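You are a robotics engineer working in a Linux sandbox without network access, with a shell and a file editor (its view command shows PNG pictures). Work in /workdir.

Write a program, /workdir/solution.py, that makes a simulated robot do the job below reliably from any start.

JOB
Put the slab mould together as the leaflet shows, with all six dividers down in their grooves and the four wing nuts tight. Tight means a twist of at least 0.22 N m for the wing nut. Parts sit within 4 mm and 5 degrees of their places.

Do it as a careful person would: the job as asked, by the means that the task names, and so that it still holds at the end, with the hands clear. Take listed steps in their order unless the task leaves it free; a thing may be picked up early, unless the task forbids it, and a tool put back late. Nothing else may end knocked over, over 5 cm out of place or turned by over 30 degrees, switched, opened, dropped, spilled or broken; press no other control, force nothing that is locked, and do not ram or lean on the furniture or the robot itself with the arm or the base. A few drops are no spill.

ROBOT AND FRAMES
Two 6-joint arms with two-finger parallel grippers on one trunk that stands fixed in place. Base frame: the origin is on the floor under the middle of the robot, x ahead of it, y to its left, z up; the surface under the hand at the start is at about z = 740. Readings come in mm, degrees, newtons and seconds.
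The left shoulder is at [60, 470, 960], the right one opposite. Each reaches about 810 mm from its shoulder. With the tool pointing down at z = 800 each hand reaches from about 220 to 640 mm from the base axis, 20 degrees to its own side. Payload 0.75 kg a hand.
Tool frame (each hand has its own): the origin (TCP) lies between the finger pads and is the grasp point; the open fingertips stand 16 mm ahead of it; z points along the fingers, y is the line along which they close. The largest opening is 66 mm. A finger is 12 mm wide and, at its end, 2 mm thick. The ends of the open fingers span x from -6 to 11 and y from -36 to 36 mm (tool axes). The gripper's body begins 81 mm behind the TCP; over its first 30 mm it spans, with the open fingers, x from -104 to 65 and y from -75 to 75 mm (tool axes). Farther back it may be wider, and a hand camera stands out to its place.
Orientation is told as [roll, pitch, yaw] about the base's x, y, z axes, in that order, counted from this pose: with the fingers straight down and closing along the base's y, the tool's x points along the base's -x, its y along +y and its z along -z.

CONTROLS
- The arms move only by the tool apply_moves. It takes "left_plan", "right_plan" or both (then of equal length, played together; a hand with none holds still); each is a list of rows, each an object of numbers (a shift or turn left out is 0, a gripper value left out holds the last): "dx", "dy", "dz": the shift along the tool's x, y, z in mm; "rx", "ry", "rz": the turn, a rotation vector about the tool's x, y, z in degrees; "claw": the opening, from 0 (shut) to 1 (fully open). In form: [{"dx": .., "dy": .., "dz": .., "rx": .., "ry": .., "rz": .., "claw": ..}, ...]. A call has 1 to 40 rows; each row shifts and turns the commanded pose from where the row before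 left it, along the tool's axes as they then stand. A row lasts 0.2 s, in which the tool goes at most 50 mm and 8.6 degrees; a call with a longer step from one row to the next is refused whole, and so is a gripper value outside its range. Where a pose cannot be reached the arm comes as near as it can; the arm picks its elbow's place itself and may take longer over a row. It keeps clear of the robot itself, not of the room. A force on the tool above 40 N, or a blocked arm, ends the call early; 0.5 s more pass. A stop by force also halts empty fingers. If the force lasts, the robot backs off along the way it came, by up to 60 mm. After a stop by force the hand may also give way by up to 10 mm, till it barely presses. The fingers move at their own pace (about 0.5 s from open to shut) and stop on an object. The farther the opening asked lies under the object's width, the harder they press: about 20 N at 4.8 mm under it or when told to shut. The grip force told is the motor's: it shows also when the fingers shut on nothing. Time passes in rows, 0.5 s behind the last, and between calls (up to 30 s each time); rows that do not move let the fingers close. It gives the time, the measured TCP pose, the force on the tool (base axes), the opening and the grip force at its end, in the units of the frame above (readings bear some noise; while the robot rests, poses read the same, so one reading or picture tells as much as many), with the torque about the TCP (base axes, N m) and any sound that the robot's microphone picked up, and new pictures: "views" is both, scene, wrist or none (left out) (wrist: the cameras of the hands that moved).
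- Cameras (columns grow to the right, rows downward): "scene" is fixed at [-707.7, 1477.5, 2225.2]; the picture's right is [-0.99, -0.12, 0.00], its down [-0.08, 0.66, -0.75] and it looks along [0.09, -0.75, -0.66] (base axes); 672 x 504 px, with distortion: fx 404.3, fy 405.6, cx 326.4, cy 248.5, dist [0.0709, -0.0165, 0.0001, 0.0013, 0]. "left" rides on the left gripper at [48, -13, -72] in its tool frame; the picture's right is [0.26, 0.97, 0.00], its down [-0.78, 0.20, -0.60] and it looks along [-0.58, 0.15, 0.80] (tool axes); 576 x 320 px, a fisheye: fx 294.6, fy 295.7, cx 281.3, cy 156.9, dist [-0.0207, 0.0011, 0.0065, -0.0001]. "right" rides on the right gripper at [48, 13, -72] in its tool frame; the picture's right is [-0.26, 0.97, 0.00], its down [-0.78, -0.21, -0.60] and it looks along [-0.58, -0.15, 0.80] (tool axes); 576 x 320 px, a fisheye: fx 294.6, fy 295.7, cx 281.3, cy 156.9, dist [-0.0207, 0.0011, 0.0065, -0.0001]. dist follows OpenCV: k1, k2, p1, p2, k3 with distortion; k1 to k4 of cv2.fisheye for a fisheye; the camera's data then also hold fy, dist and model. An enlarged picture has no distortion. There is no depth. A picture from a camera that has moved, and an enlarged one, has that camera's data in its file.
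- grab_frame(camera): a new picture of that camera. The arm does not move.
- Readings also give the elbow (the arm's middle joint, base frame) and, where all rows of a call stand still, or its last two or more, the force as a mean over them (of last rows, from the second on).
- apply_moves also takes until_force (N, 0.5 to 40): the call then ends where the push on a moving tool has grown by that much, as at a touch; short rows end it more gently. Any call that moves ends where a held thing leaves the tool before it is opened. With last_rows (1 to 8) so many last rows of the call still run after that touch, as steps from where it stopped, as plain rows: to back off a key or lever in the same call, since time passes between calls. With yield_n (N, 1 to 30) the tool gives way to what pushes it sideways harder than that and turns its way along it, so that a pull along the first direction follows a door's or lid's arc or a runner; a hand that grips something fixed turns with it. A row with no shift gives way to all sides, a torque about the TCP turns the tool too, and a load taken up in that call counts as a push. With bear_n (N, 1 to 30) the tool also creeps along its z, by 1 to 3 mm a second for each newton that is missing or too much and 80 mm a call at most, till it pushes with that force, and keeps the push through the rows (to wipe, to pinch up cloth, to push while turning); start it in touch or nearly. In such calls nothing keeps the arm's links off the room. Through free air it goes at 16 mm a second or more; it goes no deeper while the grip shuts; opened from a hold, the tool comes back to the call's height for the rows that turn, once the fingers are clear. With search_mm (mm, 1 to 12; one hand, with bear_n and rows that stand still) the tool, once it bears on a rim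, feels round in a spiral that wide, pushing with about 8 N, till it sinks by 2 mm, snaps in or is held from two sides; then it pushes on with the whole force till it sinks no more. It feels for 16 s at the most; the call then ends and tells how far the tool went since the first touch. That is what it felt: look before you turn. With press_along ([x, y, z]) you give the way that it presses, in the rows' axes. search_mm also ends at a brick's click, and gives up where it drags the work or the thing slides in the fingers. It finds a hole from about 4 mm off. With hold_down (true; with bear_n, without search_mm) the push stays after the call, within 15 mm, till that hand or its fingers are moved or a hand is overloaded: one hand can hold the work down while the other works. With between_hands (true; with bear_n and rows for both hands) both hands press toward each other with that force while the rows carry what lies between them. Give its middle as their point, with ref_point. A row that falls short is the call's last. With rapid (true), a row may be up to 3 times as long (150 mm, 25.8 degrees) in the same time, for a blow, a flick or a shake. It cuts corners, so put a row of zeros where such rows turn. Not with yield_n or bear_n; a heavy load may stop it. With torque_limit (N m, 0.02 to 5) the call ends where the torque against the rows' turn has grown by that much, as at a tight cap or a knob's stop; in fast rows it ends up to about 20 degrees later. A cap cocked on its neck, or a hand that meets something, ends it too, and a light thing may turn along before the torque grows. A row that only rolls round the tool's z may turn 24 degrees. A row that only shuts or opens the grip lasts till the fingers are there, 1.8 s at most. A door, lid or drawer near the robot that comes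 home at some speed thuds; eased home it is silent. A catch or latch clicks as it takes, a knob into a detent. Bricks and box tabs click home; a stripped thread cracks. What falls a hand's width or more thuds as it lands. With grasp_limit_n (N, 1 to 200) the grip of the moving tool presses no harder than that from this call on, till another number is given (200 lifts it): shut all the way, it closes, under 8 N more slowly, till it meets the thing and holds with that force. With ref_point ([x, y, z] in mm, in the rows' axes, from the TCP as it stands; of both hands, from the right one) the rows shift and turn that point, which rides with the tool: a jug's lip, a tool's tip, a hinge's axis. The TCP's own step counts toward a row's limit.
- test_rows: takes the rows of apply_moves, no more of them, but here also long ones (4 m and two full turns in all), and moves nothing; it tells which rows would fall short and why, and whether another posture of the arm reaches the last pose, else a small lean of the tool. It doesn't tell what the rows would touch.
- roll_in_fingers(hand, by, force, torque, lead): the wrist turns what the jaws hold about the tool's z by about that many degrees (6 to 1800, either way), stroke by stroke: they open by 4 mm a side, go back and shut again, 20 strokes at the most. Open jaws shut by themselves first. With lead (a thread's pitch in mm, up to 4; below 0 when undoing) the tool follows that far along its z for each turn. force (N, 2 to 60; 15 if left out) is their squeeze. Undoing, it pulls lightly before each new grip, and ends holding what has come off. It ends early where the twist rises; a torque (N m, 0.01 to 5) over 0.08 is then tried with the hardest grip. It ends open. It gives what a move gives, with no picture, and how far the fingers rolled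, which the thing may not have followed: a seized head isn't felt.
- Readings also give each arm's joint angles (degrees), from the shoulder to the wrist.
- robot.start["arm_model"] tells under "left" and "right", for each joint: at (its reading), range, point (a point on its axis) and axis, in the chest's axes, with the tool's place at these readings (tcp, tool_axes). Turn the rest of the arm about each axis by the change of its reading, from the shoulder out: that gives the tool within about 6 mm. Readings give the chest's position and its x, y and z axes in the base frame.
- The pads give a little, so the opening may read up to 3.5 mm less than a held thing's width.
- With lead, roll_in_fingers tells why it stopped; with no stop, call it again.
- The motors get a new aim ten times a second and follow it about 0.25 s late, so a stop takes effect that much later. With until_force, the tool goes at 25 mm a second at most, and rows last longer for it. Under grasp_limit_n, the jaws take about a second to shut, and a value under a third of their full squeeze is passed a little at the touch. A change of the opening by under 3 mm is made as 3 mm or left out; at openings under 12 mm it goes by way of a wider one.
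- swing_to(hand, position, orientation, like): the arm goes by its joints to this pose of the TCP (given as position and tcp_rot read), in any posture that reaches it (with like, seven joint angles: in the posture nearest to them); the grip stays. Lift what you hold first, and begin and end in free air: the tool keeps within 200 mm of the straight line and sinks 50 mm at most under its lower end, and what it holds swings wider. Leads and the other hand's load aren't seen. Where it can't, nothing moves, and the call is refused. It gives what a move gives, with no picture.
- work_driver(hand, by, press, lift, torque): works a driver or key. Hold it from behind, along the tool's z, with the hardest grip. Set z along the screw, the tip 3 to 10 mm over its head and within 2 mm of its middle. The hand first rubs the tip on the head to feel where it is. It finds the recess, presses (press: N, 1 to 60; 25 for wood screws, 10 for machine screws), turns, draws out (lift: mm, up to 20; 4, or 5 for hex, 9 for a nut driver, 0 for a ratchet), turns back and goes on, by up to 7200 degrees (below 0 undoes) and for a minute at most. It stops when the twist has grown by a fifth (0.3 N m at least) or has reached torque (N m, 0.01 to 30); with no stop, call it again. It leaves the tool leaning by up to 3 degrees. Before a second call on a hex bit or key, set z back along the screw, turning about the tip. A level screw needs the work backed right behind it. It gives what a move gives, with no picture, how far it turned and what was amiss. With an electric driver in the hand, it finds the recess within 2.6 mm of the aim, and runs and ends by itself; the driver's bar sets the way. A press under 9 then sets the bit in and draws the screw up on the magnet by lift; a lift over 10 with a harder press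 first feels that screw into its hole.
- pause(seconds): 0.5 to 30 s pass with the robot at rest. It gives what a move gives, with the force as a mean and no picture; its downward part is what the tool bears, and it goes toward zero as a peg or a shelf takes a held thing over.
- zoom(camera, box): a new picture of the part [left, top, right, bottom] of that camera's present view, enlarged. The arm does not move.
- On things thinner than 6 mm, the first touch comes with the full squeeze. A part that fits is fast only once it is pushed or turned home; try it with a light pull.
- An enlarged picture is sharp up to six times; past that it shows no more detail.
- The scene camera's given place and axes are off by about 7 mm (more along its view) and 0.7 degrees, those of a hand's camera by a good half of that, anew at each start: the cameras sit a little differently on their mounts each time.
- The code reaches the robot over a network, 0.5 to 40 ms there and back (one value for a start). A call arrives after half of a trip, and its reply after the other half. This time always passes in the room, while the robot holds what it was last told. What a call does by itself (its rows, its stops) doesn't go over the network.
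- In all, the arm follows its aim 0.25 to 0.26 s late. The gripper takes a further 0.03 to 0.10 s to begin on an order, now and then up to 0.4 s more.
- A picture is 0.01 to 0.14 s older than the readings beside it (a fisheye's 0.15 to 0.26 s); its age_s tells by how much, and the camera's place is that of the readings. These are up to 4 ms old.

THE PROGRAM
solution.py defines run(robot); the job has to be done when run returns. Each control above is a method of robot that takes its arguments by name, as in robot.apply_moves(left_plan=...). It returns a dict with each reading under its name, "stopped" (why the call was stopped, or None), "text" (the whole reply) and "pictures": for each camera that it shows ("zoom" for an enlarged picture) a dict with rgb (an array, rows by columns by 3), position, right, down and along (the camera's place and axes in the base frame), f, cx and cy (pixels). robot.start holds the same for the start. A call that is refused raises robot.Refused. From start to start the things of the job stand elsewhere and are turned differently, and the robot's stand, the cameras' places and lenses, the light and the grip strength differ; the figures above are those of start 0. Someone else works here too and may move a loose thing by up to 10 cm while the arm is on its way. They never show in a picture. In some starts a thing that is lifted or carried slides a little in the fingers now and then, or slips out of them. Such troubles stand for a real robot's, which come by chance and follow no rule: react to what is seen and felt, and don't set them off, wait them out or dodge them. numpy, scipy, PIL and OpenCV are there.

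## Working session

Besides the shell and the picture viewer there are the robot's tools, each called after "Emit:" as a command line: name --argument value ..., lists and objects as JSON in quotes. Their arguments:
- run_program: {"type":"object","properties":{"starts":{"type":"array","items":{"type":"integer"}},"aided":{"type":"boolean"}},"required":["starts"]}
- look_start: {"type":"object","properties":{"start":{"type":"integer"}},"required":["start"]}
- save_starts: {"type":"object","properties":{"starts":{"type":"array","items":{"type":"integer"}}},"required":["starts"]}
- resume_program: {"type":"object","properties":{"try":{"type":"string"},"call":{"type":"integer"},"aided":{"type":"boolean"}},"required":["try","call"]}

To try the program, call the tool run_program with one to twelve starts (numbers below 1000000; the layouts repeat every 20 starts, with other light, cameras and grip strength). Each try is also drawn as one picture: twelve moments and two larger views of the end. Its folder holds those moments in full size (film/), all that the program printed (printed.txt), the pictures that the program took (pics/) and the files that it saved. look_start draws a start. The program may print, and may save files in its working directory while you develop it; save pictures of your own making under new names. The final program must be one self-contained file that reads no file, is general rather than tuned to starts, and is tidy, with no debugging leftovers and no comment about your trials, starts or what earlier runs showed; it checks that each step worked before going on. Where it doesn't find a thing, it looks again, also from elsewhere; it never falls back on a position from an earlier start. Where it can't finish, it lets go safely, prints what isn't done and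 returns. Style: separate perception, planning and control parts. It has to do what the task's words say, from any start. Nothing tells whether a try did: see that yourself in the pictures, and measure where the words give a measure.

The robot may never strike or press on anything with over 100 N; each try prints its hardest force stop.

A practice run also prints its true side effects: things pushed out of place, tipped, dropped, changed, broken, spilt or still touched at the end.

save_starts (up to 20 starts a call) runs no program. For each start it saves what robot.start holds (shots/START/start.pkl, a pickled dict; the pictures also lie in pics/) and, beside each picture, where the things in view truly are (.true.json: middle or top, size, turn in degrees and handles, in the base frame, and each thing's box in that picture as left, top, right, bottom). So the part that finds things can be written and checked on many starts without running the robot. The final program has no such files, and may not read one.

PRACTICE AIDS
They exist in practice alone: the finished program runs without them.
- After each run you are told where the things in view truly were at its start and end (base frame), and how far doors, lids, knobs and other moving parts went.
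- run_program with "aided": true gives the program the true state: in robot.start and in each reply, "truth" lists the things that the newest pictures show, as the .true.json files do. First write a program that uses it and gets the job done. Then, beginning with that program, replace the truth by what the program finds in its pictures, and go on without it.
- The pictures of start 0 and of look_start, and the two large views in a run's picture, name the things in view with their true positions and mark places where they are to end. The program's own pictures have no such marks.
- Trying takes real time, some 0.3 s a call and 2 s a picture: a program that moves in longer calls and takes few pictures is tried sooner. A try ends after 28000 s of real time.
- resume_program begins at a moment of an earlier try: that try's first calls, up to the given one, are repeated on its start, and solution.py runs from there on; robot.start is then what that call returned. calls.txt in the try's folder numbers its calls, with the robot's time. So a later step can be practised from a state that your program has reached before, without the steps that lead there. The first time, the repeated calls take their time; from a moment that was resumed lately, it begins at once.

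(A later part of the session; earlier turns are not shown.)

Emit:
run_program --starts '[123,126,120,122,130,132,135,137,138,139,143,146]'

```text
start 123: the program ran to its end; ended at 1578 s after 1025 calls; force stops 0; side effects: none; picture: runs/030_start123/film.png
truly, at the start (base frame, mm): slab mould base middle [465.0, 113.0, 780.0], turned -91.0 degrees; mould side middle [414.0, 487.0, 775.0], turned -5.0 degrees; mould end middle [461.0, 387.0, 775.0], turned -5.0 degrees; long divider middle [412.0, -98.0, 775.0], turned -3.0 degrees; mould side middle [410.0, 437.0, 775.0], turned -5.0 degrees; mould end middle [457.0, 343.0, 775.0], turned -5.0 degrees; long divider middle [410.0, -138.0, 775.0], turned -3.0 degrees; short divider middle [407.0, -178.0, 775.0], turned -3.0 degrees; short divider middle [405.0, -218.0, 775.0], turned -3.0 degrees; short divider middle [403.0, -258.0, 775.0], turned -3.0 degrees; short divider middle [400.0, -298.0, 775.0], turned -3.0 degrees; wing nut middle [338.0, 399.0, 762.0], turned -5.0 degrees; wing nut middle [328.0, 345.0, 758.0], turned -105.0 degrees; wing nut middle [282.0, 403.0, 762.0], turned -5.0 degrees; wing nut middle [269.0, 325.0, 750.0], turned 87.0 degrees; divider holder middle [406.0, -198.0, 752.0], turned -93.0 degrees
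truly, at the end (base frame, mm): slab mould base middle [378.0, 101.0, 780.0], turned -97.0 degrees; mould side middle [284.0, 112.0, 783.0], turned -97.0 degrees; mould end middle [393.0, 219.0, 783.0], turned 173.0 degrees; long divider middle [407.0, 97.0, 783.0], turned 82.0 degrees; mould side middle [472.0, 89.0, 783.0], turned 83.0 degrees; mould end middle [363.0, -18.0, 783.0], turned -7.0 degrees; long divider middle [350.0, 104.0, 783.0], turned -98.0 degrees; short divider middle [370.0, 33.0, 783.0], turned 173.0 degrees; short divider middle [375.0, 78.0, 783.0], turned 173.0 degrees; short divider middle [381.0, 123.0, 783.0], turned -7.0 degrees; short divider middle [388.0, 169.0, 783.0], turned -7.0 degrees; wing nut middle [301.0, 251.0, 820.0], turned 85.0 degrees; wing nut middle [454.0, -49.0, 820.0], turned 147.0 degrees; wing nut middle [490.0, 227.0, 820.0], turned 86.0 degrees; wing nut middle [266.0, -25.0, 820.0], turned -139.0 degrees; wall holder middle [408.0, 417.0, 752.0], turned -94.0 degrees
#1025 The mould is together and its nuts are tight.
s/030_start123 calls 1025 pics 329 real 2955 cpu 115 done 19

start 126: the program ran to its end; ended at 1544 s after 972 calls; force stops 0; side effects: none; picture: runs/030_start126/film.png
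truly, at the start (base frame, mm): slab mould base middle [433.0, 139.0, 780.0], turned -88.0 degrees; mould side middle [413.0, 504.0, 775.0], turned -1.0 degrees; mould end middle [466.0, 407.0, 775.0], turned -1.0 degrees; long divider middle [452.0, -97.0, 775.0], turned -11.0 degrees; mould side middle [412.0, 454.0, 775.0], turned -1.0 degrees; mould end middle [465.0, 363.0, 775.0], turned -1.0 degrees; long divider middle [444.0, -136.0, 775.0], turned -11.0 degrees; short divider middle [437.0, -176.0, 775.0], turned -11.0 degrees; short divider middle [429.0, -215.0, 775.0], turned -11.0 degrees; short divider middle [422.0, -254.0, 775.0], turned -11.0 degrees; short divider middle [414.0, -293.0, 775.0], turned -11.0 degrees; wing nut middle [343.0, 412.0, 762.0], turned -1.0 degrees; wing nut middle [342.0, 365.0, 762.0], turned -1.0 degrees; wing nut middle [286.0, 413.0, 762.0], turned -1.0 degrees; wing nut middle [280.0, 345.0, 758.0], turned 170.0 degrees; divider holder middle [433.0, -195.0, 752.0], turned -101.0 degrees
truly, at the end (base frame, mm): slab mould base middle [408.0, 121.0, 780.0], turned -109.0 degrees; mould side middle [318.0, 152.0, 783.0], turned -109.0 degrees; mould end middle [447.0, 233.0, 783.0], turned 161.0 degrees; long divider middle [436.0, 111.0, 783.0], turned 71.0 degrees; mould side middle [498.0, 90.0, 783.0], turned 71.0 degrees; mould end middle [371.0, 7.0, 783.0], turned -19.0 degrees; long divider middle [381.0, 130.0, 783.0], turned 71.0 degrees; short divider middle [387.0, 55.0, 783.0], turned 161.0 degrees; short divider middle [401.0, 99.0, 783.0], turned -19.0 degrees; short divider middle [416.0, 142.0, 783.0], turned -19.0 degrees; short divider middle [431.0, 186.0, 783.0], turned 161.0 degrees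; wing nut middle [273.0, 20.0, 820.0], turned 53.0 degrees; wing nut middle [363.0, 283.0, 820.0], turned 82.0 degrees; wing nut middle [543.0, 222.0, 820.0], turned 100.0 degrees; wing nut middle [453.0, -41.0, 820.0], turned 158.0 degrees; wall holder middle [411.0, 434.0, 752.0], turned -91.0 degrees
#972 The mould is together and its nuts are tight.
s/030_start126 calls 972 pics 317 real 2856 cpu 102 done 19

start 120: the program ran to its end; ended at 1630 s after 1042 calls; force stops 0; side effects: none; picture: runs/030_start120/film.png
truly, at the start (base frame, mm): slab mould base middle [455.0, 31.0, 780.0], turned -86.0 degrees; mould side middle [412.0, 411.0, 775.0], turned 3.0 degrees; mould end middle [472.0, 318.0, 775.0], turned 3.0 degrees; long divider middle [378.0, -191.0, 775.0], turned 5.0 degrees; mould side middle [414.0, 361.0, 775.0], turned 3.0 degrees; mould end middle [474.0, 274.0, 775.0], turned 3.0 degrees; long divider middle [382.0, -231.0, 775.0], turned 5.0 degrees; short divider middle [385.0, -270.0, 775.0], turned 5.0 degrees; short divider middle [389.0, -310.0, 775.0], turned 5.0 degrees; short divider middle [392.0, -350.0, 775.0], turned 5.0 degrees; short divider middle [395.0, -390.0, 775.0], turned 5.0 degrees; wing nut middle [349.0, 314.0, 762.0], turned 3.0 degrees; wing nut middle [351.0, 267.0, 762.0], turned 3.0 degrees; wing nut middle [292.0, 311.0, 762.0], turned 3.0 degrees; wing nut middle [273.0, 242.0, 758.0], turned -9.0 degrees; wall holder middle [415.0, 341.0, 752.0], turned -87.0 degrees
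truly, at the end (base frame, mm): slab mould base middle [360.0, 30.0, 780.0], turned -90.0 degrees; mould side middle [455.0, 30.0, 783.0], turned 90.0 degrees; mould end middle [361.0, 149.0, 783.0], turned 180.0 degrees; long divider middle [390.0, 31.0, 783.0], turned -90.0 degrees; mould side middle [265.0, 31.0, 783.0], turned -90.0 degrees; mould end middle [360.0, -89.0, 783.0], turned 0.0 degrees; long divider middle [332.0, 31.0, 783.0], turned -90.0 degrees; short divider middle [361.0, -38.0, 783.0], turned -180.0 degrees; short divider middle [361.0, 8.0, 783.0], turned 180.0 degrees; short divider middle [360.0, 54.0, 783.0], turned 0.0 degrees; short divider middle [361.0, 99.0, 783.0], turned 180.0 degrees; wing nut middle [265.0, 169.0, 820.0], turned 54.0 degrees; wing nut middle [455.0, -109.0, 820.0], turned -18.0 degrees; wing nut middle [455.0, 169.0, 820.0], turned 88.0 degrees; wing nut middle [265.0, -109.0, 820.0], turned -170.0 degrees; wall holder middle [415.0, 340.0, 752.0], turned -87.0 degrees
#523 standing the nuts up: the nut #3 is not where it was
#533 standing the nuts up: the nut #3 is not where it was
#812 wing nut 3: the nut #2 is not where it was
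#1042 The mould is together and its nuts are tight.
s/030_start120 calls 1042 pics 355 real 3097 cpu 117 done 19

start 122: the program ran to its end; ended at 1677 s after 1100 calls; force stops 0; side effects: none; picture: runs/030_start122/film.png
truly, at the start (base frame, mm): slab mould base middle [491.0, 84.0, 780.0], turned -90.0 degrees; mould side middle [476.0, 453.0, 775.0], turned -12.0 degrees; mould end middle [510.0, 348.0, 775.0], turned -12.0 degrees; long divider middle [435.0, -150.0, 775.0], turned 8.0 degrees; mould side middle [466.0, 404.0, 775.0], turned -12.0 degrees; mould end middle [502.0, 305.0, 775.0], turned -12.0 degrees; long divider middle [440.0, -190.0, 775.0], turned 8.0 degrees; short divider middle [446.0, -230.0, 775.0], turned 8.0 degrees; short divider middle [451.0, -269.0, 775.0], turned 8.0 degrees; short divider middle [456.0, -309.0, 775.0], turned 8.0 degrees; short divider middle [462.0, -349.0, 775.0], turned 8.0 degrees; wing nut middle [390.0, 375.0, 762.0], turned -12.0 degrees; wing nut middle [381.0, 329.0, 762.0], turned -12.0 degrees; wing nut middle [320.0, 378.0, 758.0], turned -83.0 degrees; wing nut middle [311.0, 311.0, 750.0], turned 98.0 degrees; divider holder middle [448.0, -249.0, 752.0], turned -82.0 degrees
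truly, at the end (base frame, mm): slab mould base middle [369.0, 53.0, 780.0], turned -89.0 degrees; mould side middle [465.0, 54.0, 783.0], turned 91.0 degrees; mould end middle [368.0, 171.0, 783.0], turned -178.0 degrees; long divider middle [400.0, 53.0, 783.0], turned -89.0 degrees; mould side middle [275.0, 50.0, 783.0], turned -89.0 degrees; mould end middle [374.0, -67.0, 783.0], turned 1.0 degrees; long divider middle [342.0, 51.0, 783.0], turned -89.0 degrees; short divider middle [372.0, -17.0, 783.0], turned -178.0 degrees; short divider middle [371.0, 30.0, 783.0], turned -179.0 degrees; short divider middle [371.0, 75.0, 783.0], turned -179.0 degrees; short divider middle [369.0, 121.0, 783.0], turned -178.0 degrees; wing nut middle [468.0, -84.0, 820.0], turned -8.0 degrees; wing nut middle [271.0, 189.0, 820.0], turned 62.0 degrees; wing nut middle [278.0, -89.0, 820.0], turned -154.0 degrees; wing nut middle [461.0, 194.0, 820.0], turned 88.0 degrees; wall holder middle [462.0, 385.0, 752.0], turned -102.0 degrees
#541 standing the nuts up: the nut #3 has slipped out of the hand
#879 wing nut 3: the nut #2 has slipped in the right hand
#1100 The mould is together and its nuts are tight.
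s/030_start122 calls 1100 pics 357 real 3072 cpu 111 done 19

start 130: the program ran to its end; ended at 1415 s after 882 calls; force stops 0; side effects: none; picture: runs/030_start130/film.png
truly, at the start (base frame, mm): slab mould base middle [503.0, 84.0, 780.0], turned -92.0 degrees; mould side middle [432.0, 447.0, 775.0], turned 6.0 degrees; mould end middle [496.0, 358.0, 775.0], turned 6.0 degrees; long divider middle [501.0, -139.0, 775.0], turned -6.0 degrees; mould side middle [437.0, 398.0, 775.0], turned 6.0 degrees; mould end middle [501.0, 314.0, 775.0], turned 6.0 degrees; long divider middle [497.0, -179.0, 775.0], turned -6.0 degrees; short divider middle [493.0, -219.0, 775.0], turned -6.0 degrees; short divider middle [489.0, -259.0, 775.0], turned -6.0 degrees; short divider middle [485.0, -299.0, 775.0], turned -6.0 degrees; short divider middle [481.0, -338.0, 775.0], turned -6.0 degrees; wing nut middle [374.0, 347.0, 762.0], turned 6.0 degrees; wing nut middle [375.0, 288.0, 758.0], turned 125.0 degrees; wing nut middle [317.0, 341.0, 762.0], turned 6.0 degrees; wing nut middle [322.0, 294.0, 762.0], turned 6.0 degrees; divider holder middle [491.0, -239.0, 752.0], turned -96.0 degrees
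truly, at the end (base frame, mm): slab mould base middle [364.0, 73.0, 780.0], turned -90.0 degrees; mould side middle [460.0, 73.0, 783.0], turned 90.0 degrees; mould end middle [365.0, 192.0, 783.0], turned -180.0 degrees; long divider middle [394.0, 73.0, 783.0], turned 90.0 degrees; mould side middle [268.0, 73.0, 783.0], turned -90.0 degrees; mould end middle [366.0, -47.0, 783.0], turned 0.0 degrees; long divider middle [336.0, 73.0, 783.0], turned 90.0 degrees; short divider middle [366.0, 4.0, 783.0], turned -180.0 degrees; short divider middle [366.0, 49.0, 783.0], turned 0.0 degrees; short divider middle [365.0, 96.0, 783.0], turned -180.0 degrees; short divider middle [366.0, 142.0, 783.0], turned -180.0 degrees; wing nut middle [269.0, 212.0, 820.0], turned 75.0 degrees; wing nut middle [459.0, -66.0, 820.0], turned -10.0 degrees; wing nut middle [459.0, 212.0, 820.0], turned 91.0 degrees; wing nut middle [269.0, -66.0, 820.0], turned 12.0 degrees; wall holder middle [439.0, 377.0, 752.0], turned -84.0 degrees
#882 The mould is together and its nuts are tight.
s/030_start130 calls 882 pics 282 real 2681 cpu 87 done 19

start 132: the program ran to its end; ended at 1835 s after 1174 calls; force stops 0; side effects: none; picture: runs/030_start132/film.png
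truly, at the start (base frame, mm): slab mould base middle [489.0, 131.0, 780.0], turned -85.0 degrees; mould side middle [467.0, 490.0, 775.0], turned -4.0 degrees; mould end middle [515.0, 390.0, 775.0], turned -4.0 degrees; long divider middle [480.0, -90.0, 775.0], turned 3.0 degrees; mould side middle [463.0, 440.0, 775.0], turned -4.0 degrees; mould end middle [512.0, 346.0, 775.0], turned -4.0 degrees; long divider middle [482.0, -130.0, 775.0], turned 3.0 degrees; short divider middle [484.0, -170.0, 775.0], turned 3.0 degrees; short divider middle [486.0, -210.0, 775.0], turned 3.0 degrees; short divider middle [488.0, -249.0, 775.0], turned 3.0 degrees; short divider middle [490.0, -289.0, 775.0], turned 3.0 degrees; wing nut middle [392.0, 401.0, 762.0], turned -4.0 degrees; wing nut middle [337.0, 397.0, 758.0], turned 176.0 degrees; wing nut middle [312.0, 326.0, 749.0], turned 149.0 degrees; divider holder middle [485.0, -190.0, 752.0], turned -87.0 degrees
truly, at the end (base frame, mm): slab mould base middle [354.0, 91.0, 780.0], turned -90.0 degrees; mould side middle [449.0, 91.0, 783.0], turned 90.0 degrees; mould end middle [356.0, 210.0, 783.0], turned 180.0 degrees; long divider middle [384.0, 91.0, 783.0], turned 90.0 degrees; mould side middle [259.0, 91.0, 783.0], turned -90.0 degrees; mould end middle [354.0, -27.0, 783.0], turned 0.0 degrees; long divider middle [326.0, 91.0, 783.0], turned 90.0 degrees; short divider middle [354.0, 23.0, 783.0], turned 180.0 degrees; short divider middle [354.0, 69.0, 783.0], turned 0.0 degrees; short divider middle [355.0, 114.0, 783.0], turned -180.0 degrees; short divider middle [355.0, 161.0, 783.0], turned 180.0 degrees; wing nut middle [259.0, -48.0, 820.0], turned 59.0 degrees; wing nut middle [449.0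, -48.0, 820.0], turned 160.0 degrees; wing nut middle [449.0, 230.0, 820.0], turned -99.0 degrees; wing nut middle [259.0, 230.0, 820.0], turned 81.0 degrees; wall holder middle [462.0, 417.0, 752.0], turned -93.0 degrees
#289 long 0: the base is not where it was
#588 standing the nuts up: the left hand met something on its way down
#852 wing nut 2: the nut #1 does not go onto its stud
#1174 The mould is together and its nuts are tight.
s/030_start132 calls 1174 pics 376 real 3479 cpu 120 done 19

start 135: the program ran to its end; ended at 1554 s after 986 calls; force stops 0; side effects: none; picture: runs/030_start135/film.png
truly, at the start (base frame, mm): slab mould base middle [524.0, 61.0, 780.0], turned 91.0 degrees; mould side middle [516.0, 464.0, 775.0], turned -7.0 degrees; mould end middle [559.0, 362.0, 775.0], turned -7.0 degrees; long divider middle [488.0, -148.0, 775.0], turned -6.0 degrees; mould side middle [510.0, 414.0, 775.0], turned -7.0 degrees; mould end middle [554.0, 318.0, 775.0], turned -7.0 degrees; long divider middle [484.0, -188.0, 775.0], turned -6.0 degrees; short divider middle [480.0, -228.0, 775.0], turned -6.0 degrees; short divider middle [476.0, -268.0, 775.0], turned -6.0 degrees; short divider middle [472.0, -307.0, 775.0], turned -6.0 degrees; short divider middle [468.0, -347.0, 775.0], turned -6.0 degrees; wing nut middle [437.0, 379.0, 762.0], turned -7.0 degrees; wing nut middle [431.0, 332.0, 762.0], turned -7.0 degrees; wing nut middle [380.0, 386.0, 762.0], turned -7.0 degrees; wing nut middle [375.0, 339.0, 762.0], turned -7.0 degrees; divider holder middle [478.0, -248.0, 752.0], turned -96.0 degrees
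truly, at the end (base frame, mm): slab mould base middle [437.0, 53.0, 780.0], turned 83.0 degrees; mould side middle [343.0, 66.0, 783.0], turned -97.0 degrees; mould end middle [423.0, -65.0, 783.0], turned -7.0 degrees; long divider middle [467.0, 49.0, 783.0], turned 83.0 degrees; mould side middle [532.0, 41.0, 783.0], turned 83.0 degrees; mould end middle [454.0, 172.0, 783.0], turned 172.0 degrees; long divider middle [410.0, 57.0, 783.0], turned 83.0 degrees; short divider middle [429.0, -15.0, 783.0], turned 173.0 degrees; short divider middle [435.0, 31.0, 783.0], turned 172.0 degrees; short divider middle [441.0, 77.0, 783.0], turned 172.0 degrees; short divider middle [447.0, 122.0, 783.0], turned 172.0 degrees; wing nut middle [514.0, -96.0, 820.0], turned -14.0 degrees; wing nut middle [360.0, 203.0, 820.0], turned 91.0 degrees; wing nut middle [549.0, 179.0, 820.0], turned 94.0 degrees; wing nut middle [326.0, -73.0, 820.0], turned 2.0 degrees; wall holder middle [508.0, 394.0, 752.0], turned -97.0 degrees
#986 The mould is together and its nuts are tight.
s/030_start135 calls 986 pics 316 real 2976 cpu 90 done 19

start 137: the program ran to its end; ended at 1236 s after 817 calls; force stops 0; side effects: none; picture: runs/030_start137/film.png
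truly, at the start (base frame, mm): slab mould base middle [483.0, 61.0, 780.0], turned -96.0 degrees; mould side middle [451.0, 464.0, 775.0], turned 4.0 degrees; mould end middle [513.0, 372.0, 775.0], turned 4.0 degrees; long divider middle [455.0, -145.0, 775.0], turned 0.0 degrees; mould side middle [455.0, 414.0, 775.0], turned 4.0 degrees; mould end middle [516.0, 328.0, 775.0], turned 4.0 degrees; long divider middle [455.0, -185.0, 775.0], turned 0.0 degrees; short divider middle [455.0, -225.0, 775.0], turned 0.0 degrees; short divider middle [455.0, -265.0, 775.0], turned 0.0 degrees; short divider middle [455.0, -305.0, 775.0], turned 0.0 degrees; short divider middle [455.0, -345.0, 775.0], turned 0.0 degrees; wing nut middle [390.0, 365.0, 762.0], turned 4.0 degrees; wing nut middle [393.0, 319.0, 762.0], turned 4.0 degrees; wing nut middle [333.0, 362.0, 762.0], turned 4.0 degrees; wing nut middle [312.0, 303.0, 758.0], turned 51.0 degrees; divider holder middle [455.0, -245.0, 752.0], turned -90.0 degrees
truly, at the end (base frame, mm): slab mould base middle [373.0, 59.0, 780.0], turned -89.0 degrees; mould side middle [468.0, 60.0, 783.0], turned 91.0 degrees; mould end middle [371.0, 178.0, 783.0], turned -179.0 degrees; long divider middle [345.0, 58.0, 783.0], turned -89.0 degrees; mould side middle [278.0, 56.0, 783.0], turned -89.0 degrees; mould end middle [376.0, -61.0, 783.0], turned 1.0 degrees; long divider middle [402.0, 59.0, 783.0], turned -89.0 degrees; short divider middle [375.0, -10.0, 783.0], turned -179.0 degrees; short divider middle [373.0, 35.0, 783.0], turned -179.0 degrees; short divider middle [373.0, 81.0, 783.0], turned 1.0 degrees; short divider middle [373.0, 127.0, 783.0], turned -179.0 degrees; wing nut middle [275.0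, 196.0, 820.0], turned 77.0 degrees; wing nut middle [471.0, -78.0, 820.0], turned -22.0 degrees; wing nut middle [281.0, -82.0, 820.0], turned 9.0 degrees; wing nut middle [292.0, 310.0, 752.0], turned 101.0 degrees; wall holder middle [456.0, 394.0, 752.0], turned -86.0 degrees
#425 standing the nuts up: the nut #2 is not where it was
#807 wing nut 4: no further nut can be found and reached
#808 wing nut 4: no further nut can be found and reached
#808 wing nut 4: no further nut can be found and reached
#808 wing nut 4: no further nut can be found and reached
#808 wing nut 4: no further nut can be found and reached
#808 wing nut 4: no further nut can be found and reached
#817 Not done: wing nut 4
s/030_start137 calls 817 pics 277 real 2296 cpu 93 done 18

start 138: the program ran to its end; ended at 1522 s after 955 calls; force stops 0; side effects: none; picture: runs/030_start138/film.png
truly, at the start (base frame, mm): slab mould base middle [552.0, 31.0, 780.0], turned -94.0 degrees; mould side middle [482.0, 407.0, 775.0], turned 10.0 degrees; mould end middle [553.0, 323.0, 775.0], turned 10.0 degrees; long divider middle [519.0, -187.0, 775.0], turned 2.0 degrees; mould side middle [491.0, 358.0, 775.0], turned 10.0 degrees; mould end middle [561.0, 280.0, 775.0], turned 10.0 degrees; long divider middle [521.0, -227.0, 775.0], turned 2.0 degrees; short divider middle [522.0, -267.0, 775.0], turned 2.0 degrees; short divider middle [523.0, -307.0, 775.0], turned 2.0 degrees; short divider middle [525.0, -347.0, 775.0], turned 2.0 degrees; short divider middle [526.0, -387.0, 775.0], turned 2.0 degrees; wing nut middle [440.0, 256.0, 762.0], turned 10.0 degrees; wing nut middle [376.0, 292.0, 762.0], turned 10.0 degrees; wing nut middle [365.0, 228.0,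 758.0], turned -125.0 degrees; divider holder middle [523.0, -287.0, 752.0], turned -88.0 degrees; wall holder middle [494.0, 338.0, 752.0], turned -80.0 degrees
truly, at the end (base frame, mm): slab mould base middle [408.0, 18.0, 780.0], turned -87.0 degrees; mould side middle [504.0, 23.0, 783.0], turned 94.0 degrees; mould end middle [402.0, 137.0, 783.0], turned -177.0 degrees; long divider middle [438.0, 19.0, 783.0], turned 94.0 degrees; mould side middle [314.0, 13.0, 783.0], turned -86.0 degrees; mould end middle [417.0, -100.0, 783.0], turned 3.0 degrees; long divider middle [380.0, 16.0, 783.0], turned -86.0 degrees; short divider middle [413.0, -51.0, 783.0], turned -177.0 degrees; short divider middle [411.0, -5.0, 783.0], turned -177.0 degrees; short divider middle [407.0, 41.0, 783.0], turned 3.0 degrees; short divider middle [405.0, 86.0, 783.0], turned -177.0 degrees; wing nut middle [305.0, 151.0, 820.0], turned 72.0 degrees; wing nut middle [511.0, -115.0, 820.0], turned -57.0 degrees; wing nut middle [495.0, 162.0, 820.0], turned 92.0 degrees; wing nut middle [322.0, -127.0, 820.0], turned -179.0 degrees; wall holder middle [495.0, 338.0, 752.0], turned -80.0 degrees
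#955 The mould is together and its nuts are tight.
s/030_start138 calls 955 pics 310 real 2889 cpu 100 done 19

start 139: the program ran to its end; ended at 1443 s after 900 calls; force stops 0; side effects: none; picture: runs/030_start139/film.png
truly, at the start (base frame, mm): slab mould base middle [494.0, 18.0, 780.0], turned -97.0 degrees; mould side middle [448.0, 421.0, 775.0], turned 0.0 degrees; mould end middle [502.0, 325.0, 775.0], turned 0.0 degrees; long divider middle [486.0, -204.0, 775.0], turned -2.0 degrees; mould side middle [447.0, 371.0, 775.0], turned 0.0 degrees; mould end middle [502.0, 281.0, 775.0], turned 0.0 degrees; long divider middle [484.0, -244.0, 775.0], turned -2.0 degrees; short divider middle [482.0, -283.0, 775.0], turned -2.0 degrees; short divider middle [481.0, -323.0, 775.0], turned -2.0 degrees; short divider middle [479.0, -363.0, 775.0], turned -2.0 degrees; short divider middle [477.0, -403.0, 775.0], turned -2.0 degrees; wing nut middle [379.0, 327.0, 762.0], turned 0.0 degrees; wing nut middle [379.0, 280.0, 762.0], turned 0.0 degrees; wing nut middle [322.0, 327.0, 762.0], turned 0.0 degrees; wing nut middle [322.0, 280.0, 762.0], turned 0.0 degrees; wall holder middle [447.0, 351.0, 752.0], turned -90.0 degrees
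truly, at the end (base frame, mm): slab mould base middle [366.0, 30.0, 780.0], turned -89.0 degrees; mould side middle [462.0, 32.0, 783.0], turned 91.0 degrees; mould end middle [366.0, 149.0, 783.0], turned -179.0 degrees; long divider middle [397.0, 31.0, 783.0], turned -89.0 degrees; mould side middle [272.0, 28.0, 783.0], turned -89.0 degrees; mould end middle [369.0, -89.0, 783.0], turned 1.0 degrees; long divider middle [339.0, 29.0, 783.0], turned -89.0 degrees; short divider middle [369.0, -39.0, 783.0], turned -179.0 degrees; short divider middle [368.0, 7.0, 783.0], turned -179.0 degrees; short divider middle [368.0, 54.0, 783.0], turned 1.0 degrees; short divider middle [367.0, 98.0, 783.0], turned -179.0 degrees; wing nut middle [269.0, 167.0, 820.0], turned 62.0 degrees; wing nut middle [464.0, -108.0, 820.0], turned -10.0 degrees; wing nut middle [459.0, 170.0, 820.0], turned 88.0 degrees; wing nut middle [274.0, -111.0, 820.0], turned 4.0 degrees; wall holder middle [447.0, 351.0, 752.0], turned -90.0 degrees
#108 side +: the side #2 has slipped out of the hand
#900 The mould is together and its nuts are tight.
s/030_start139 calls 900 pics 289 real 2737 cpu 89 done 19

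start 143: the program ran to its end; ended at 1746 s after 1137 calls; force stops 0; side effects: none; picture: runs/030_start143/film.png
truly, at the start (base frame, mm): slab mould base middle [465.0, 113.0, 780.0], turned -91.0 degrees; mould side middle [414.0, 487.0, 775.0], turned -5.0 degrees; mould end middle [461.0, 387.0, 775.0], turned -5.0 degrees; long divider middle [412.0, -99.0, 775.0], turned -3.0 degrees; mould side middle [410.0, 437.0, 775.0], turned -5.0 degrees; mould end middle [458.0, 343.0, 775.0], turned -5.0 degrees; long divider middle [410.0, -138.0, 775.0], turned -3.0 degrees; short divider middle [407.0, -178.0, 775.0], turned -3.0 degrees; short divider middle [405.0, -218.0, 775.0], turned -3.0 degrees; short divider middle [403.0, -258.0, 775.0], turned -3.0 degrees; short divider middle [400.0, -298.0, 775.0], turned -3.0 degrees; wing nut middle [339.0, 399.0, 762.0], turned -5.0 degrees; wing nut middle [328.0, 345.0, 758.0], turned -105.0 degrees; wing nut middle [282.0, 403.0, 762.0], turned -5.0 degrees; wing nut middle [269.0, 325.0, 750.0], turned 87.0 degrees; divider holder middle [406.0, -198.0, 752.0], turned -93.0 degrees
truly, at the end (base frame, mm): slab mould base middle [381.0, 104.0, 780.0], turned -95.0 degrees; mould side middle [476.0, 95.0, 783.0], turned 85.0 degrees; mould end middle [391.0, 223.0, 783.0], turned 175.0 degrees; long divider middle [410.0, 102.0, 783.0], turned 85.0 degrees; mould side middle [286.0, 113.0, 783.0], turned -95.0 degrees; mould end middle [371.0, -14.0, 783.0], turned -5.0 degrees; long divider middle [352.0, 107.0, 783.0], turned -95.0 degrees; short divider middle [375.0, 36.0, 783.0], turned 175.0 degrees; short divider middle [379.0, 82.0, 783.0], turned -5.0 degrees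; short divider middle [383.0, 127.0, 783.0], turned -5.0 degrees; short divider middle [387.0, 173.0, 783.0], turned -5.0 degrees; wing nut middle [298.0, 251.0, 820.0], turned 69.0 degrees; wing nut middle [463.0, -43.0, 820.0], turned -6.0 degrees; wing nut middle [274.0, -26.0, 820.0], turned 62.0 degrees; wing nut middle [487.0, 234.0, 820.0], turned -83.0 degrees; wall holder middle [408.0, 418.0, 752.0], turned -95.0 degrees
#1137 The mould is together and its nuts are tight.
s/030_start143 calls 1137 pics 374 real 3337 cpu 125 done 19

start 146: the program ran to its end; ended at 1513 s after 951 calls; force stops 0; side effects: none; picture: runs/030_start146/film.png
truly, at the start (base frame, mm): slab mould base middle [433.0, 139.0, 780.0], turned -88.0 degrees; mould side middle [413.0, 504.0, 775.0], turned -1.0 degrees; mould end middle [466.0, 407.0, 775.0], turned -1.0 degrees; long divider middle [452.0, -97.0, 775.0], turned -11.0 degrees; mould side middle [412.0, 454.0, 775.0], turned -1.0 degrees; mould end middle [465.0, 363.0, 775.0], turned -1.0 degrees; long divider middle [444.0, -136.0, 775.0], turned -11.0 degrees; short divider middle [437.0, -176.0, 775.0], turned -11.0 degrees; short divider middle [429.0, -215.0, 775.0], turned -11.0 degrees; short divider middle [422.0, -254.0, 775.0], turned -11.0 degrees; short divider middle [414.0, -293.0, 775.0], turned -11.0 degrees; wing nut middle [343.0, 412.0, 762.0], turned -1.0 degrees; wing nut middle [342.0, 365.0, 762.0], turned -1.0 degrees; wing nut middle [286.0, 413.0, 762.0], turned -1.0 degrees; wing nut middle [280.0, 345.0, 758.0], turned 170.0 degrees; divider holder middle [433.0, -195.0, 752.0], turned -101.0 degrees
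truly, at the end (base frame, mm): slab mould base middle [414.0, 123.0, 780.0], turned -110.0 degrees; mould side middle [326.0, 155.0, 783.0], turned -110.0 degrees; mould end middle [457.0, 234.0, 783.0], turned 160.0 degrees; long divider middle [443.0, 112.0, 783.0], turned 70.0 degrees; mould side middle [504.0, 90.0, 783.0], turned 70.0 degrees; mould end middle [375.0, 10.0, 783.0], turned -20.0 degrees; long divider middle [389.0, 132.0, 783.0], turned 70.0 degrees; short divider middle [392.0, 57.0, 783.0], turned 160.0 degrees; short divider middle [408.0, 100.0, 783.0], turned -20.0 degrees; short divider middle [424.0, 143.0, 783.0], turned -20.0 degrees; short divider middle [439.0, 187.0, 783.0], turned -20.0 degrees; wing nut middle [277.0, 26.0, 820.0], turned 64.0 degrees; wing nut middle [455.0, -40.0, 820.0], turned -24.0 degrees; wing nut middle [552.0, 221.0, 820.0], turned 83.0 degrees; wing nut middle [374.0, 286.0, 820.0], turned -101.0 degrees; wall holder middle [411.0, 434.0, 752.0], turned -91.0 degrees
#951 The mould is together and its nuts are tight.
s/030_start146 calls 951 pics 303 real 2872 cpu 96 done 19
```

```bash
cd /workdir; grep -v "   fit" runs/030_start137/trace.txt | awk -F'[# ]' '($2>=35 && $2<=45) || ($2>=385 && $2<=445) || $2>=795' | cut -c1-180; cat src/l_nuts.py src/g_nuts.py
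```

```text
#35 front 240.0 back 621.5363273388677 ('base', array([476.7,  59.7])) ('wall holder', array([453. , 393.6])) ('divider holder', array([ 447.4, -245.2]))
#35 CHECKPOINT  ['survey'] t 72.8
#38 spot [390. 318. 758.] nut #0 [389.9 318.9 762.1] tilt 0 yaw 4 roll -0 
#39 spot [388. 366. 758.] nut #1 [386.8 366.  762. ] tilt 0 yaw 4 roll -0 
#40 spot [304. 302. 758.] nut #2 [308.4 303.5 760.4] tilt 89 yaw 50 roll -7 
#41 spot [330. 364. 758.] nut #3 [329.5 362.5 762. ] tilt 0 yaw 4 roll 0 
#41 CHECKPOINT  ['gathering the nuts'] t 75.2
#396 clasp left short #5 gap 3.1
#404 check ends [ 4.6  0.5 66.2  4.5  2.4 70.2] lag [0. 0. 0.] pad [-0.2 -0.1 24.6] lean -7.6 gap 3.1  -179.3
#407 check ends [ 0.1  0.9 56.1  0.1 -0.4 56. ] lag [0. 0. 0.] pad [-0.3 -0.1 24.6] lean -7.4 gap 3.1  179.6
#407 peck 0 [ 0.1  0.9 56.1  0.1 -0.4 56. ]
#410 check ends [-0.1 -0.6 42.6 -0.1 -0.6 41.4] lag [ 0.1  0.6 -0.3] pad [-0.5 -0.1 24.6] lean -7.3 gap 3.1  -179.9
#415 check ends [-0.2  0.4  0.4 -0.2  0.3  1.2] lag [0.2 0.3 3.2] pad [-0.7 -0.1 24.8] lean -7.6 gap 3.1  -180.0
#415 lowered True
#421 released short #5 [-0.6  0.8  0.  -0.6  0.  -0. ]
#421 CHECKPOINT  ['short 3'] t 615.2
#424 sight False nut #2 [307.1 303.4 760.3] tilt 90 yaw 50 roll -3  in tool [-53.4  14.1 116.8] gap 66.0
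#425 spot [307. 303. 760.] None
#425 PRINT standing the nuts up: the nut #2 is not where it was
#425 CHECKPOINT trouble ['short 3'] t 620.0
#428 spot [290. 310. 758.] None
#429 spot [362. 136. 758.] None
#430 spot [448. 124. 758.] None
#431 spot [448. 230. 758.] None
#432 spot [444. 292. 758.] None
#435 spot [290. 310. 758.] None
#436 spot [282. 130. 758.] None
#437 spot [310.  90. 758.] None
#438 spot [356.  88. 758.] None
#441 spot [292. 310. 758.] nut #2 [287.3 311.6 752.1] tilt 0 yaw 101 roll 0 
#441 CHECKPOINT  ['standing the nuts up'] t 637.8
#441 == take left nut #0 hub askew 0 lean 1
#444 sight True nut #0 [388.8 319.5 762. ] tilt 1 yaw 4 roll -1  in tool [ 0.1 -0.3 53. ] gap 38.1
#796 !! apply_moves: ['stopped in row 9 (right hand): the torque grew by the amount asked; the commanded pose is now the measured one']
#796 stroke True -0.27 -53 gap 14.6 [ 1.6 -1.7 20.2]
#803 tighten True 0.5 -79 gap 14.9 [ 1.9 -1.7 20.3]
#807 sight h 0.2 turn -82 off [-0.1  4.4 57.9] nut #3 [275.  -81.7 820.1] tilt 0 yaw 9 roll 0 
#807 down [-0.1 -0.1  0.2] nut #3 [275.  -81.7 820.1] tilt 0 yaw 9 roll 0 
#807 CHECKPOINT  ['wing nut 3'] t 1217.4
#807 PRINT wing nut 4: no further nut can be found and reached
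#807 CHECKPOINT trouble ['wing nut 3'] t 1217.4
#808 PRINT wing nut 4: no further nut can be found and reached
#808 CHECKPOINT trouble ['wing nut 3'] t 1219.2
#808 PRINT wing nut 4: no further nut can be found and reached
#808 CHECKPOINT trouble ['wing nut 3'] t 1219.2
#808 PRINT wing nut 4: no further nut can be found and reached
#808 CHECKPOINT trouble ['wing nut 3'] t 1219.2
#808 PRINT wing nut 4: no further nut can be found and reached
#808 CHECKPOINT trouble ['wing nut 3'] t 1219.2
#808 PRINT wing nut 4: no further nut can be found and reached
#816 review side - [ 0.4  0.1  0.4 -0.4  1.1  0.6]
#816 review side + [-0.   0.5  0.8  0.   0.9  0.4]
#816 review end - [-0.   0.4  0.7  0.   1.   0.5]
#816 review end + [ 0.8  0.2  0.4 -0.8  0.1  1. ]
#816 review long 0 [-0.2  0.9  0.6  0.2  0.4  0.4]
#816 review long 1 [-0.1  1.1  0.7  0.1  0.4  0.6]
#816 review short 0 [ 0.2  0.3  1.1 -0.2  0.5  0.6]
#816 review short 1 [-0.5  0.5  1.1  0.5  0.1  0.8]
#816 review short 2 [ 0.1  0.1  0.9 -0.1  0.4  1.2]
#816 review short 3 [ 1.   0.9  1.2 -1.   0.7  0.8]
#816 CHECKPOINT  ['review'] t 1231.1
#817 PRINT Not done: wing nut 4
# ----------------------------------------------------------------------------
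# Planning: grips on nuts and places to set them down
# ----------------------------------------------------------------------------

# The ways to hold a nut: the opening before, the least and the largest gap after, the point between the pads.
NUT_HOLDS = {
    "hub": (38.0, 13.5, 18.0, np.array([0.0, 0.0, 6.0])),
    "tips": (54.0, 35.5, 41.0, np.array([0.0, 0.0, 16.0])),
    "wing": (38.0, 16.5, 25.0, np.array([15.0, 0.0, 13.5])),
}
HUB_GRIP_Z = 17.5
TOPPLING_TILT, RIGHTING_LEAN, SHIFTING_COST = 24, 34, 60


def nut_access(belief, room, hand, T, hold):
    return floor_access(belief, room, hand, T, NUT_HOLDS[hold][0])


def hub_grip(heading):
    """The tool's pose in the nut's frame, with the fingers on the hub beside the wings."""
    return tool_pose((0, 0, HUB_GRIP_Z), heading) @ shift(x=-1)


def hub_grips():
    """Grips (strain, pose in the nut's frame) on an upright nut."""
    for heading, skew, rise in itertools.product((0, 180), (0, -12, 12), (0, 2, 4)):
        yield 0.5 * abs(skew) + 3 * rise, shift(z=rise) @ hub_grip(heading + skew)


def pinch(T, point, across, lean, depth):
    """A grip on a point of a nut at T that closes along a line in the world, and leans about it from the steepest."""
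    ahead = unit(across[2] * across - UP)
    tool = shift(*apply(T, point))
    tool[:3, :3] = np.c_[np.cross(across, ahead), across, ahead]
    return inv(T) @ tool @ rot_y(lean) @ shift(-PAD[0], 0, -depth)


def tip_grips(T, leans, shares=(1, 0.5, 0), depths=range(3, 14)):
    """Grips across the wing tips of a fallen nut, leaning towards its top."""
    tips = NUT_HOLDS["tips"][3] + np.outer((-1, 1), (WING_SPAN / 2, 0, 0))
    for side, lean, share, depth in itertools.product((-1, 1), leans, shares, depths):
        across = unit(side * T[:3, 0] * (1, 1, share))
        grip = pinch(T, NUT_HOLDS["tips"][3], across, lean * np.sign(np.cross(T[:3, 2], across)[2]), depth)
        shallow = max(apply(inv(grip), tips)[:, 2].max() - 10, 0)
        if shallow < 4.5:
            yield shallow ** 2 + 0.3 * angle_between(across, side * T[:3, 0]), grip


def wing_grips(T):
    """Grips on the lower and the upper edge of one wing of a fallen nut."""
    for wing, side, lean, depth in itertools.product((-1, 1), (-1, 1), range(-24, 25, 8), range(7, 14, 2)):
        yield (0.2 * abs(lean) + 0.4 * (depth - 7) ** 2,
               pinch(T, NUT_HOLDS["wing"][3] * (wing, 1, 1), side * T[:3, 2], lean, depth))


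def free_spots(belief, hand, name):
    """Spots (cost, point) on a holder's floor that have room for a nut, the best first."""
    room, shoulder = Room(belief, [name]), belief.arms[hand].shoulder
    holder = "wall holder" if hand == "left" else "divider holder"
    grid = (np.linspace(26 - half, half - 26, int(half / 5)) for half in MESHES[holder].high[:2])
    rated, spots = [], []
    for x, y in itertools.product(*grid):
        spot, width = apply(belief.pose(holder), (x, y, HOLDER_FLOOR)), 0
        while width < 54 and room.clearance(np.c_[circle(*spot[:2], width, 14), np.full(14, spot[2] + 9)]) > 6:
            width += 9
        if width > 18:
            rated.append((0.5 * (54 - width) + 0.04 * abs(norm((spot - shoulder)[:2]) - 370), spot))
    for cost, spot in sorted(rated, key=lambda option: option[0]):
        if all(norm(spot - other) > 24 for _, other in spots):
            spots.append((cost, spot))
    return spots[:12]


def plan_release(belief, hand, name, hold, grip, spots):
    """The cost of letting go of a fallen nut, and the nut's pose for it.

    It is so nearly upright that it falls on its foot; failing that, it lies the way that suits the next grip.
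    """
    room, best, options = Room(belief, [name]), (np.inf, None), []
    fingers = hand_points(NUT_HOLDS[hold][2])
    points = np.r_[NUT_POINTS, apply(grip, fingers[fingers[:, 2] > -20])]
    for lean in range(-44, 45, 4):
        turned = tool_pose((0, 0, 0), 0, lean) @ inv(grip)
        tilt, roll = tilt_of(turned), abs(np.arcsin(turned[2, 0])) / RAD
        turned = shift(*-apply(turned, NUT_MIDDLE / 2)[:2], -apply(turned, points)[:, 2].min()) @ turned
        if tilt <= TOPPLING_TILT:
            options.append((0.3 * tilt + 0.02 * tilt ** 2, turned))
        elif abs(tilt - 90) < 15 and roll < 26:
            options.append((SHIFTING_COST + 0.5 * roll + 0.5 * abs(tilt - 90), turned))
    for strain, turned in sorted(options, key=lambda option: option[0]):
        for (cost, spot), heading in itertools.product(spots, range(0, 360, 20)):
            T, cost = planar(*spot, heading) @ turned, cost + strain
            if cost < best[0] - 2:
                cost += nut_access(belief, room, hand, T @ grip, hold)
            if cost < best[0] - 2 and strain >= SHIFTING_COST:
                cost += min(20, *(nut_access(belief, room, hand, shift(z=1) @ T @ next_grip, "tips")
                                  for _, next_grip in tip_grips(T, [RIGHTING_LEAN], [1], [12])))
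            if cost < best[0] - 2:
                best = (cost, T)
    return best


def plan_nut_grip(belief, name, hand):
    """The best way (cost, hold, grip) to take a nut: by its hub, or so that it can be righted, or else shifted."""
    room, T, best = Room(belief, [name]), belief.pose(name), (np.inf, None, None)

    def best_of(hold, grips):
        return cheapest((strain + nut_access(belief, room, hand, T @ grip, hold), grip) for strain, grip in grips)

    if belief.arms[hand].stretch(tool_pose(T[:3, 3], 0)) > STRETCH_LIMIT + 100:
        return best
    if tilt_of(T) < 45:
        cost, grip = best_of("hub", hub_grips())
        return cost, "hub", grip
    spots = free_spots(belief, hand, name)
    for hold, grips in (*(("tips", tip_grips(T, leans)) for leans in ((44, 40), (36, 32), (28, 24))),
                        ("wing", wing_grips(T)), ("tips", tip_grips(T, range(-16, 17, 8)))):
        cost, grip = best_of(hold, grips)
        if cost + SHIFTING_COST * (hold == "wing") < best[0]:
            best = cheapest([best, (cost + plan_release(belief, hand, name, hold, grip, spots)[0], hold, grip)])
    return best


def plan_staging(belief, name):
    """A pose on top of a side wall at which one hand can leave a nut for the other."""
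    base, room = belief.pose("base"), Room(belief, [name])

    def cost(T):
        return sum(min(nut_access(belief, room, hand, T @ hub_grip(heading), "hub")
                       + 0.01 * belief.arms[hand].stretch(T @ hub_grip(heading)) for heading in (0, 180))
                   for hand in HANDS)

    places = [base @ shift(u, side * (STUD_V + 1), MOULD_TOP) for u in range(-92, 93, 23) for side in (-1, 1)]
    best = min(places, key=cost)
    return best if cost(best) < np.inf else None


def screwing_hand(belief, stud):
    """The hand that stands better over a stud."""
    point = apply(belief.pose("base"), (*stud, STUD_TOP + HUB_GRIP_Z))

    def comfort(hand):
        T = tool_pose(point, bearing(belief.arms[hand].shoulder, point))
        return min(ease(belief, hand, T), 30 if hand == "left" else 25)

    return max(HANDS, key=comfort)
# ----------------------------------------------------------------------------
# Perception: finding nuts, upright or fallen
# ----------------------------------------------------------------------------

LEVELS = TABLE_Z + np.array([0.0, HOLDER_FLOOR, BASE_SIZE[2], MOULD_TOP])
NUT_PIECES = [np.array([(x, y, z) for x, y in circle(0, 0, HUB_RADIUS) for z in (0, HUB_HEIGHT)])] + [
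    np.array([(sign * x, y * WING_THICKNESS / 2, z) for x, z in WING for y in (-1, 1)]) for sign in (-1, 1)]
NUT_POINTS = np.concatenate(NUT_PIECES)


def nuts_of(belief):
    return [name for name in belief.visible() if belief.bodies[name].kind == "nut"]


def middle_of(belief, name):
    return apply(belief.pose(name), belief.bodies[name].mesh.centre)


def floor_heights(belief, points):
    """The height of what lies under each of these points, nuts and hands aside."""
    placed = [(belief.bodies[name].mesh, belief.pose(name)) for name in belief.visible()
              if belief.carrier(name) is None and belief.bodies[name].kind != "nut"]
    top = np.r_[np.mean(points, 0)[:2], 2e4]
    rays = unit(np.asarray(points) - top)
    return np.maximum(top[2] + cast(top, rays, placed)[0] * rays[:, 2], TABLE_Z)


def nut_likeness(tone):
    """High where a tone is dark and not that of wood."""
    return 0.8 * tone[..., 2] - tone[..., 0]


def dark_spots(belief, view):
    """Points on the sight lines to dark grey patches of a nut's size, each with its contrast."""
    plan = Plan(belief, view, TABLE_Z + 18, 2.0)
    bright, blue, valid = plan.tones[..., 0], plan.tones[..., 2], np.float32(plan.valid)
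    like = ramp(bright, -0.1, -0.55) * ramp(blue, -0.5, -0.28) * ramp(blue, 0.3, 0.15) * valid
    x, y = np.meshgrid(*[np.arange(-18, 19) * plan.pitch] * 2)
    radius, sector = np.hypot(x, y), (np.arctan2(y, x) / RAD + 180) // 45 % 8

    def mean(mask, unseen):
        kernel = np.float32(mask / mask.sum())
        seen = cv2.filter2D(valid, -1, kernel)
        return np.where(seen > 0.6, cv2.filter2D(like, -1, kernel) / np.maximum(seen, 0.6), unseen)

    core = mean(radius < 11, -9)
    around = np.sort([mean((radius > 26) & (radius < 35) & (sector == k), 0) for k in range(8)], 0)[-3]
    score = (core - around) * (plan.points[..., 0] > belief.front - 10)
    labels, count = ndimage.label((score == ndimage.maximum_filter(score, 19)) & (score > 0.35))
    return [(score[peak], plan.points[peak]) for peak in ndimage.maximum_position(score, labels, range(1, count + 1))]


def behind_known_nut(belief, view, spot):
    eye = belief.pose(view.camera)[:3, 3]
    return any(norm(np.cross(middle_of(belief, name) - eye, unit(spot - eye))) < 17 for name in nuts_of(belief))


def resting_poses():
    """The ways that a nut rests on a floor, with its middle over the origin, and how sure each is."""
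    upright, loose = (1.5, 1.5, 0.3, 0.3, 0.3, 6), (3, 3, 3, 9, 9, 12)
    for yaw in range(0, 180, 15):
        yield rot_z(yaw), upright
        yield planar(0, 0, 2 * NUT_MIDDLE[2], yaw) @ rot_x(180), loose
    for yaw, roll in itertools.product(range(0, 360, 15), (-22, 0, 22)):
        yield planar(0, 0, HUB_RADIUS, yaw) @ rot_x(90) @ rot_z(roll) @ shift(*-NUT_MIDDLE), loose


def nut_guesses(belief, view, spot):
    """Poses (score, pose, spread) of a nut near a sight line, scored by how well its outline shows."""
    camera = belief.pose(view.camera)
    eye, back = camera[:3, 3], inv(camera)
    scale = min(1.6 * norm(spot - eye) / view.focal[0], 1)
    like = cv2.resize(nut_likeness(view.tones), None, fx=scale, fy=scale, interpolation=cv2.INTER_AREA)

    def slopes(image):
        return np.dstack(np.gradient(cv2.GaussianBlur(image, (0, 0), 1.2)))

    seen = slopes(like)
    seen = np.pad(seen / (norm(seen)[..., None] + 0.04), ((70, 70), (70, 70), (0, 0)))
    for level in LEVELS:
        point = eye + (spot - eye) * (level + 11 - eye[2]) / (spot[2] - eye[2])
        if np.abs(floor_heights(belief, [(*xy, level) for xy in circle(*point[:2], 9, 8)]) - level).min() > 2:
            continue
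        centre = np.round(view.project(apply(back, point)) * scale).astype(int)
        window = seen[max(centre[1], 0):centre[1] + 141, max(centre[0], 0):centre[0] + 141]
        if window.shape[:2] != (141, 141):
            continue
        moves = [view.project(apply(back, point + d)) - view.project(apply(back, point)) for d in np.eye(3)[:2]]
        for rest, spread in resting_poses():
            T, mask = shift(*point[:2], level) @ rest, np.zeros((95, 95), np.uint8)
            for piece in NUT_PIECES:
                pixels = (view.project(apply(back @ T, piece)) + 0.5) * scale - 0.5 - centre + 47
                cv2.fillConvexPoly(mask, cv2.convexHull(np.int32(pixels * 16)), 255, cv2.LINE_AA, 4)
            outline = slopes(np.float32(mask))
            _, score, _, where = cv2.minMaxLoc(cv2.matchTemplate(window, outline, cv2.TM_CCORR))
            offset = np.linalg.solve(np.transpose(moves) * scale, np.subtract(where, 23))
            yield score / norm(outline).sum(), shift(*offset) @ T, spread


def nut_candidates(belief, view, target):
    """Points on the sight lines to what may be nuts around a target, the likeliest first."""
    rated = [(contrast, max((guess[0] for guess in nut_guesses(belief, view, spot)), default=0), spot)
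             for contrast, spot in dark_spots(belief, view)
             if norm((spot - target)[:2]) < 230 and not behind_known_nut(belief, view, spot)]
    return [spot for _, outline, spot in sorted(rated, key=lambda r: -r[0] - 3 * r[1]) if outline > 0.42]


def find_nut(belief, view, spot, name):
    """Search an enlarged view for a nut near a point: the best fit, on a copy of the belief, or None."""
    trials, tried = [], []
    for score, T, spread in sorted(nut_guesses(belief, view, spot), key=lambda guess: -guess[0]):
        if len(tried) == 6 or score < 0.3:
            break
        if any(angle_between(T[:3, 2], U[:3, 2]) < 20 and abs(T[:3, 0] @ U[:3, 0]) > 0.95 and norm((T - U)[:3, 3]) < 7
               for U in tried):
            continue
        tried.append(T)
        twin = belief.copy()
        twin.put_as_seen(name, "nut", T, view.camera, np.zeros(6))
        twin.loosen(name, spread, NUT_MIDDLE)
        fit = Fit(twin, [view], [name])
        count, share = showing(fit, [name])
        if count > 30 and share > 0.55:
            trials.append((share - 0.003 * fit.surprise + 0.05 * (tilt_of(T) < 1), fit))
    return max(trials, key=lambda trial: trial[0], default=(0, None))[1]
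```

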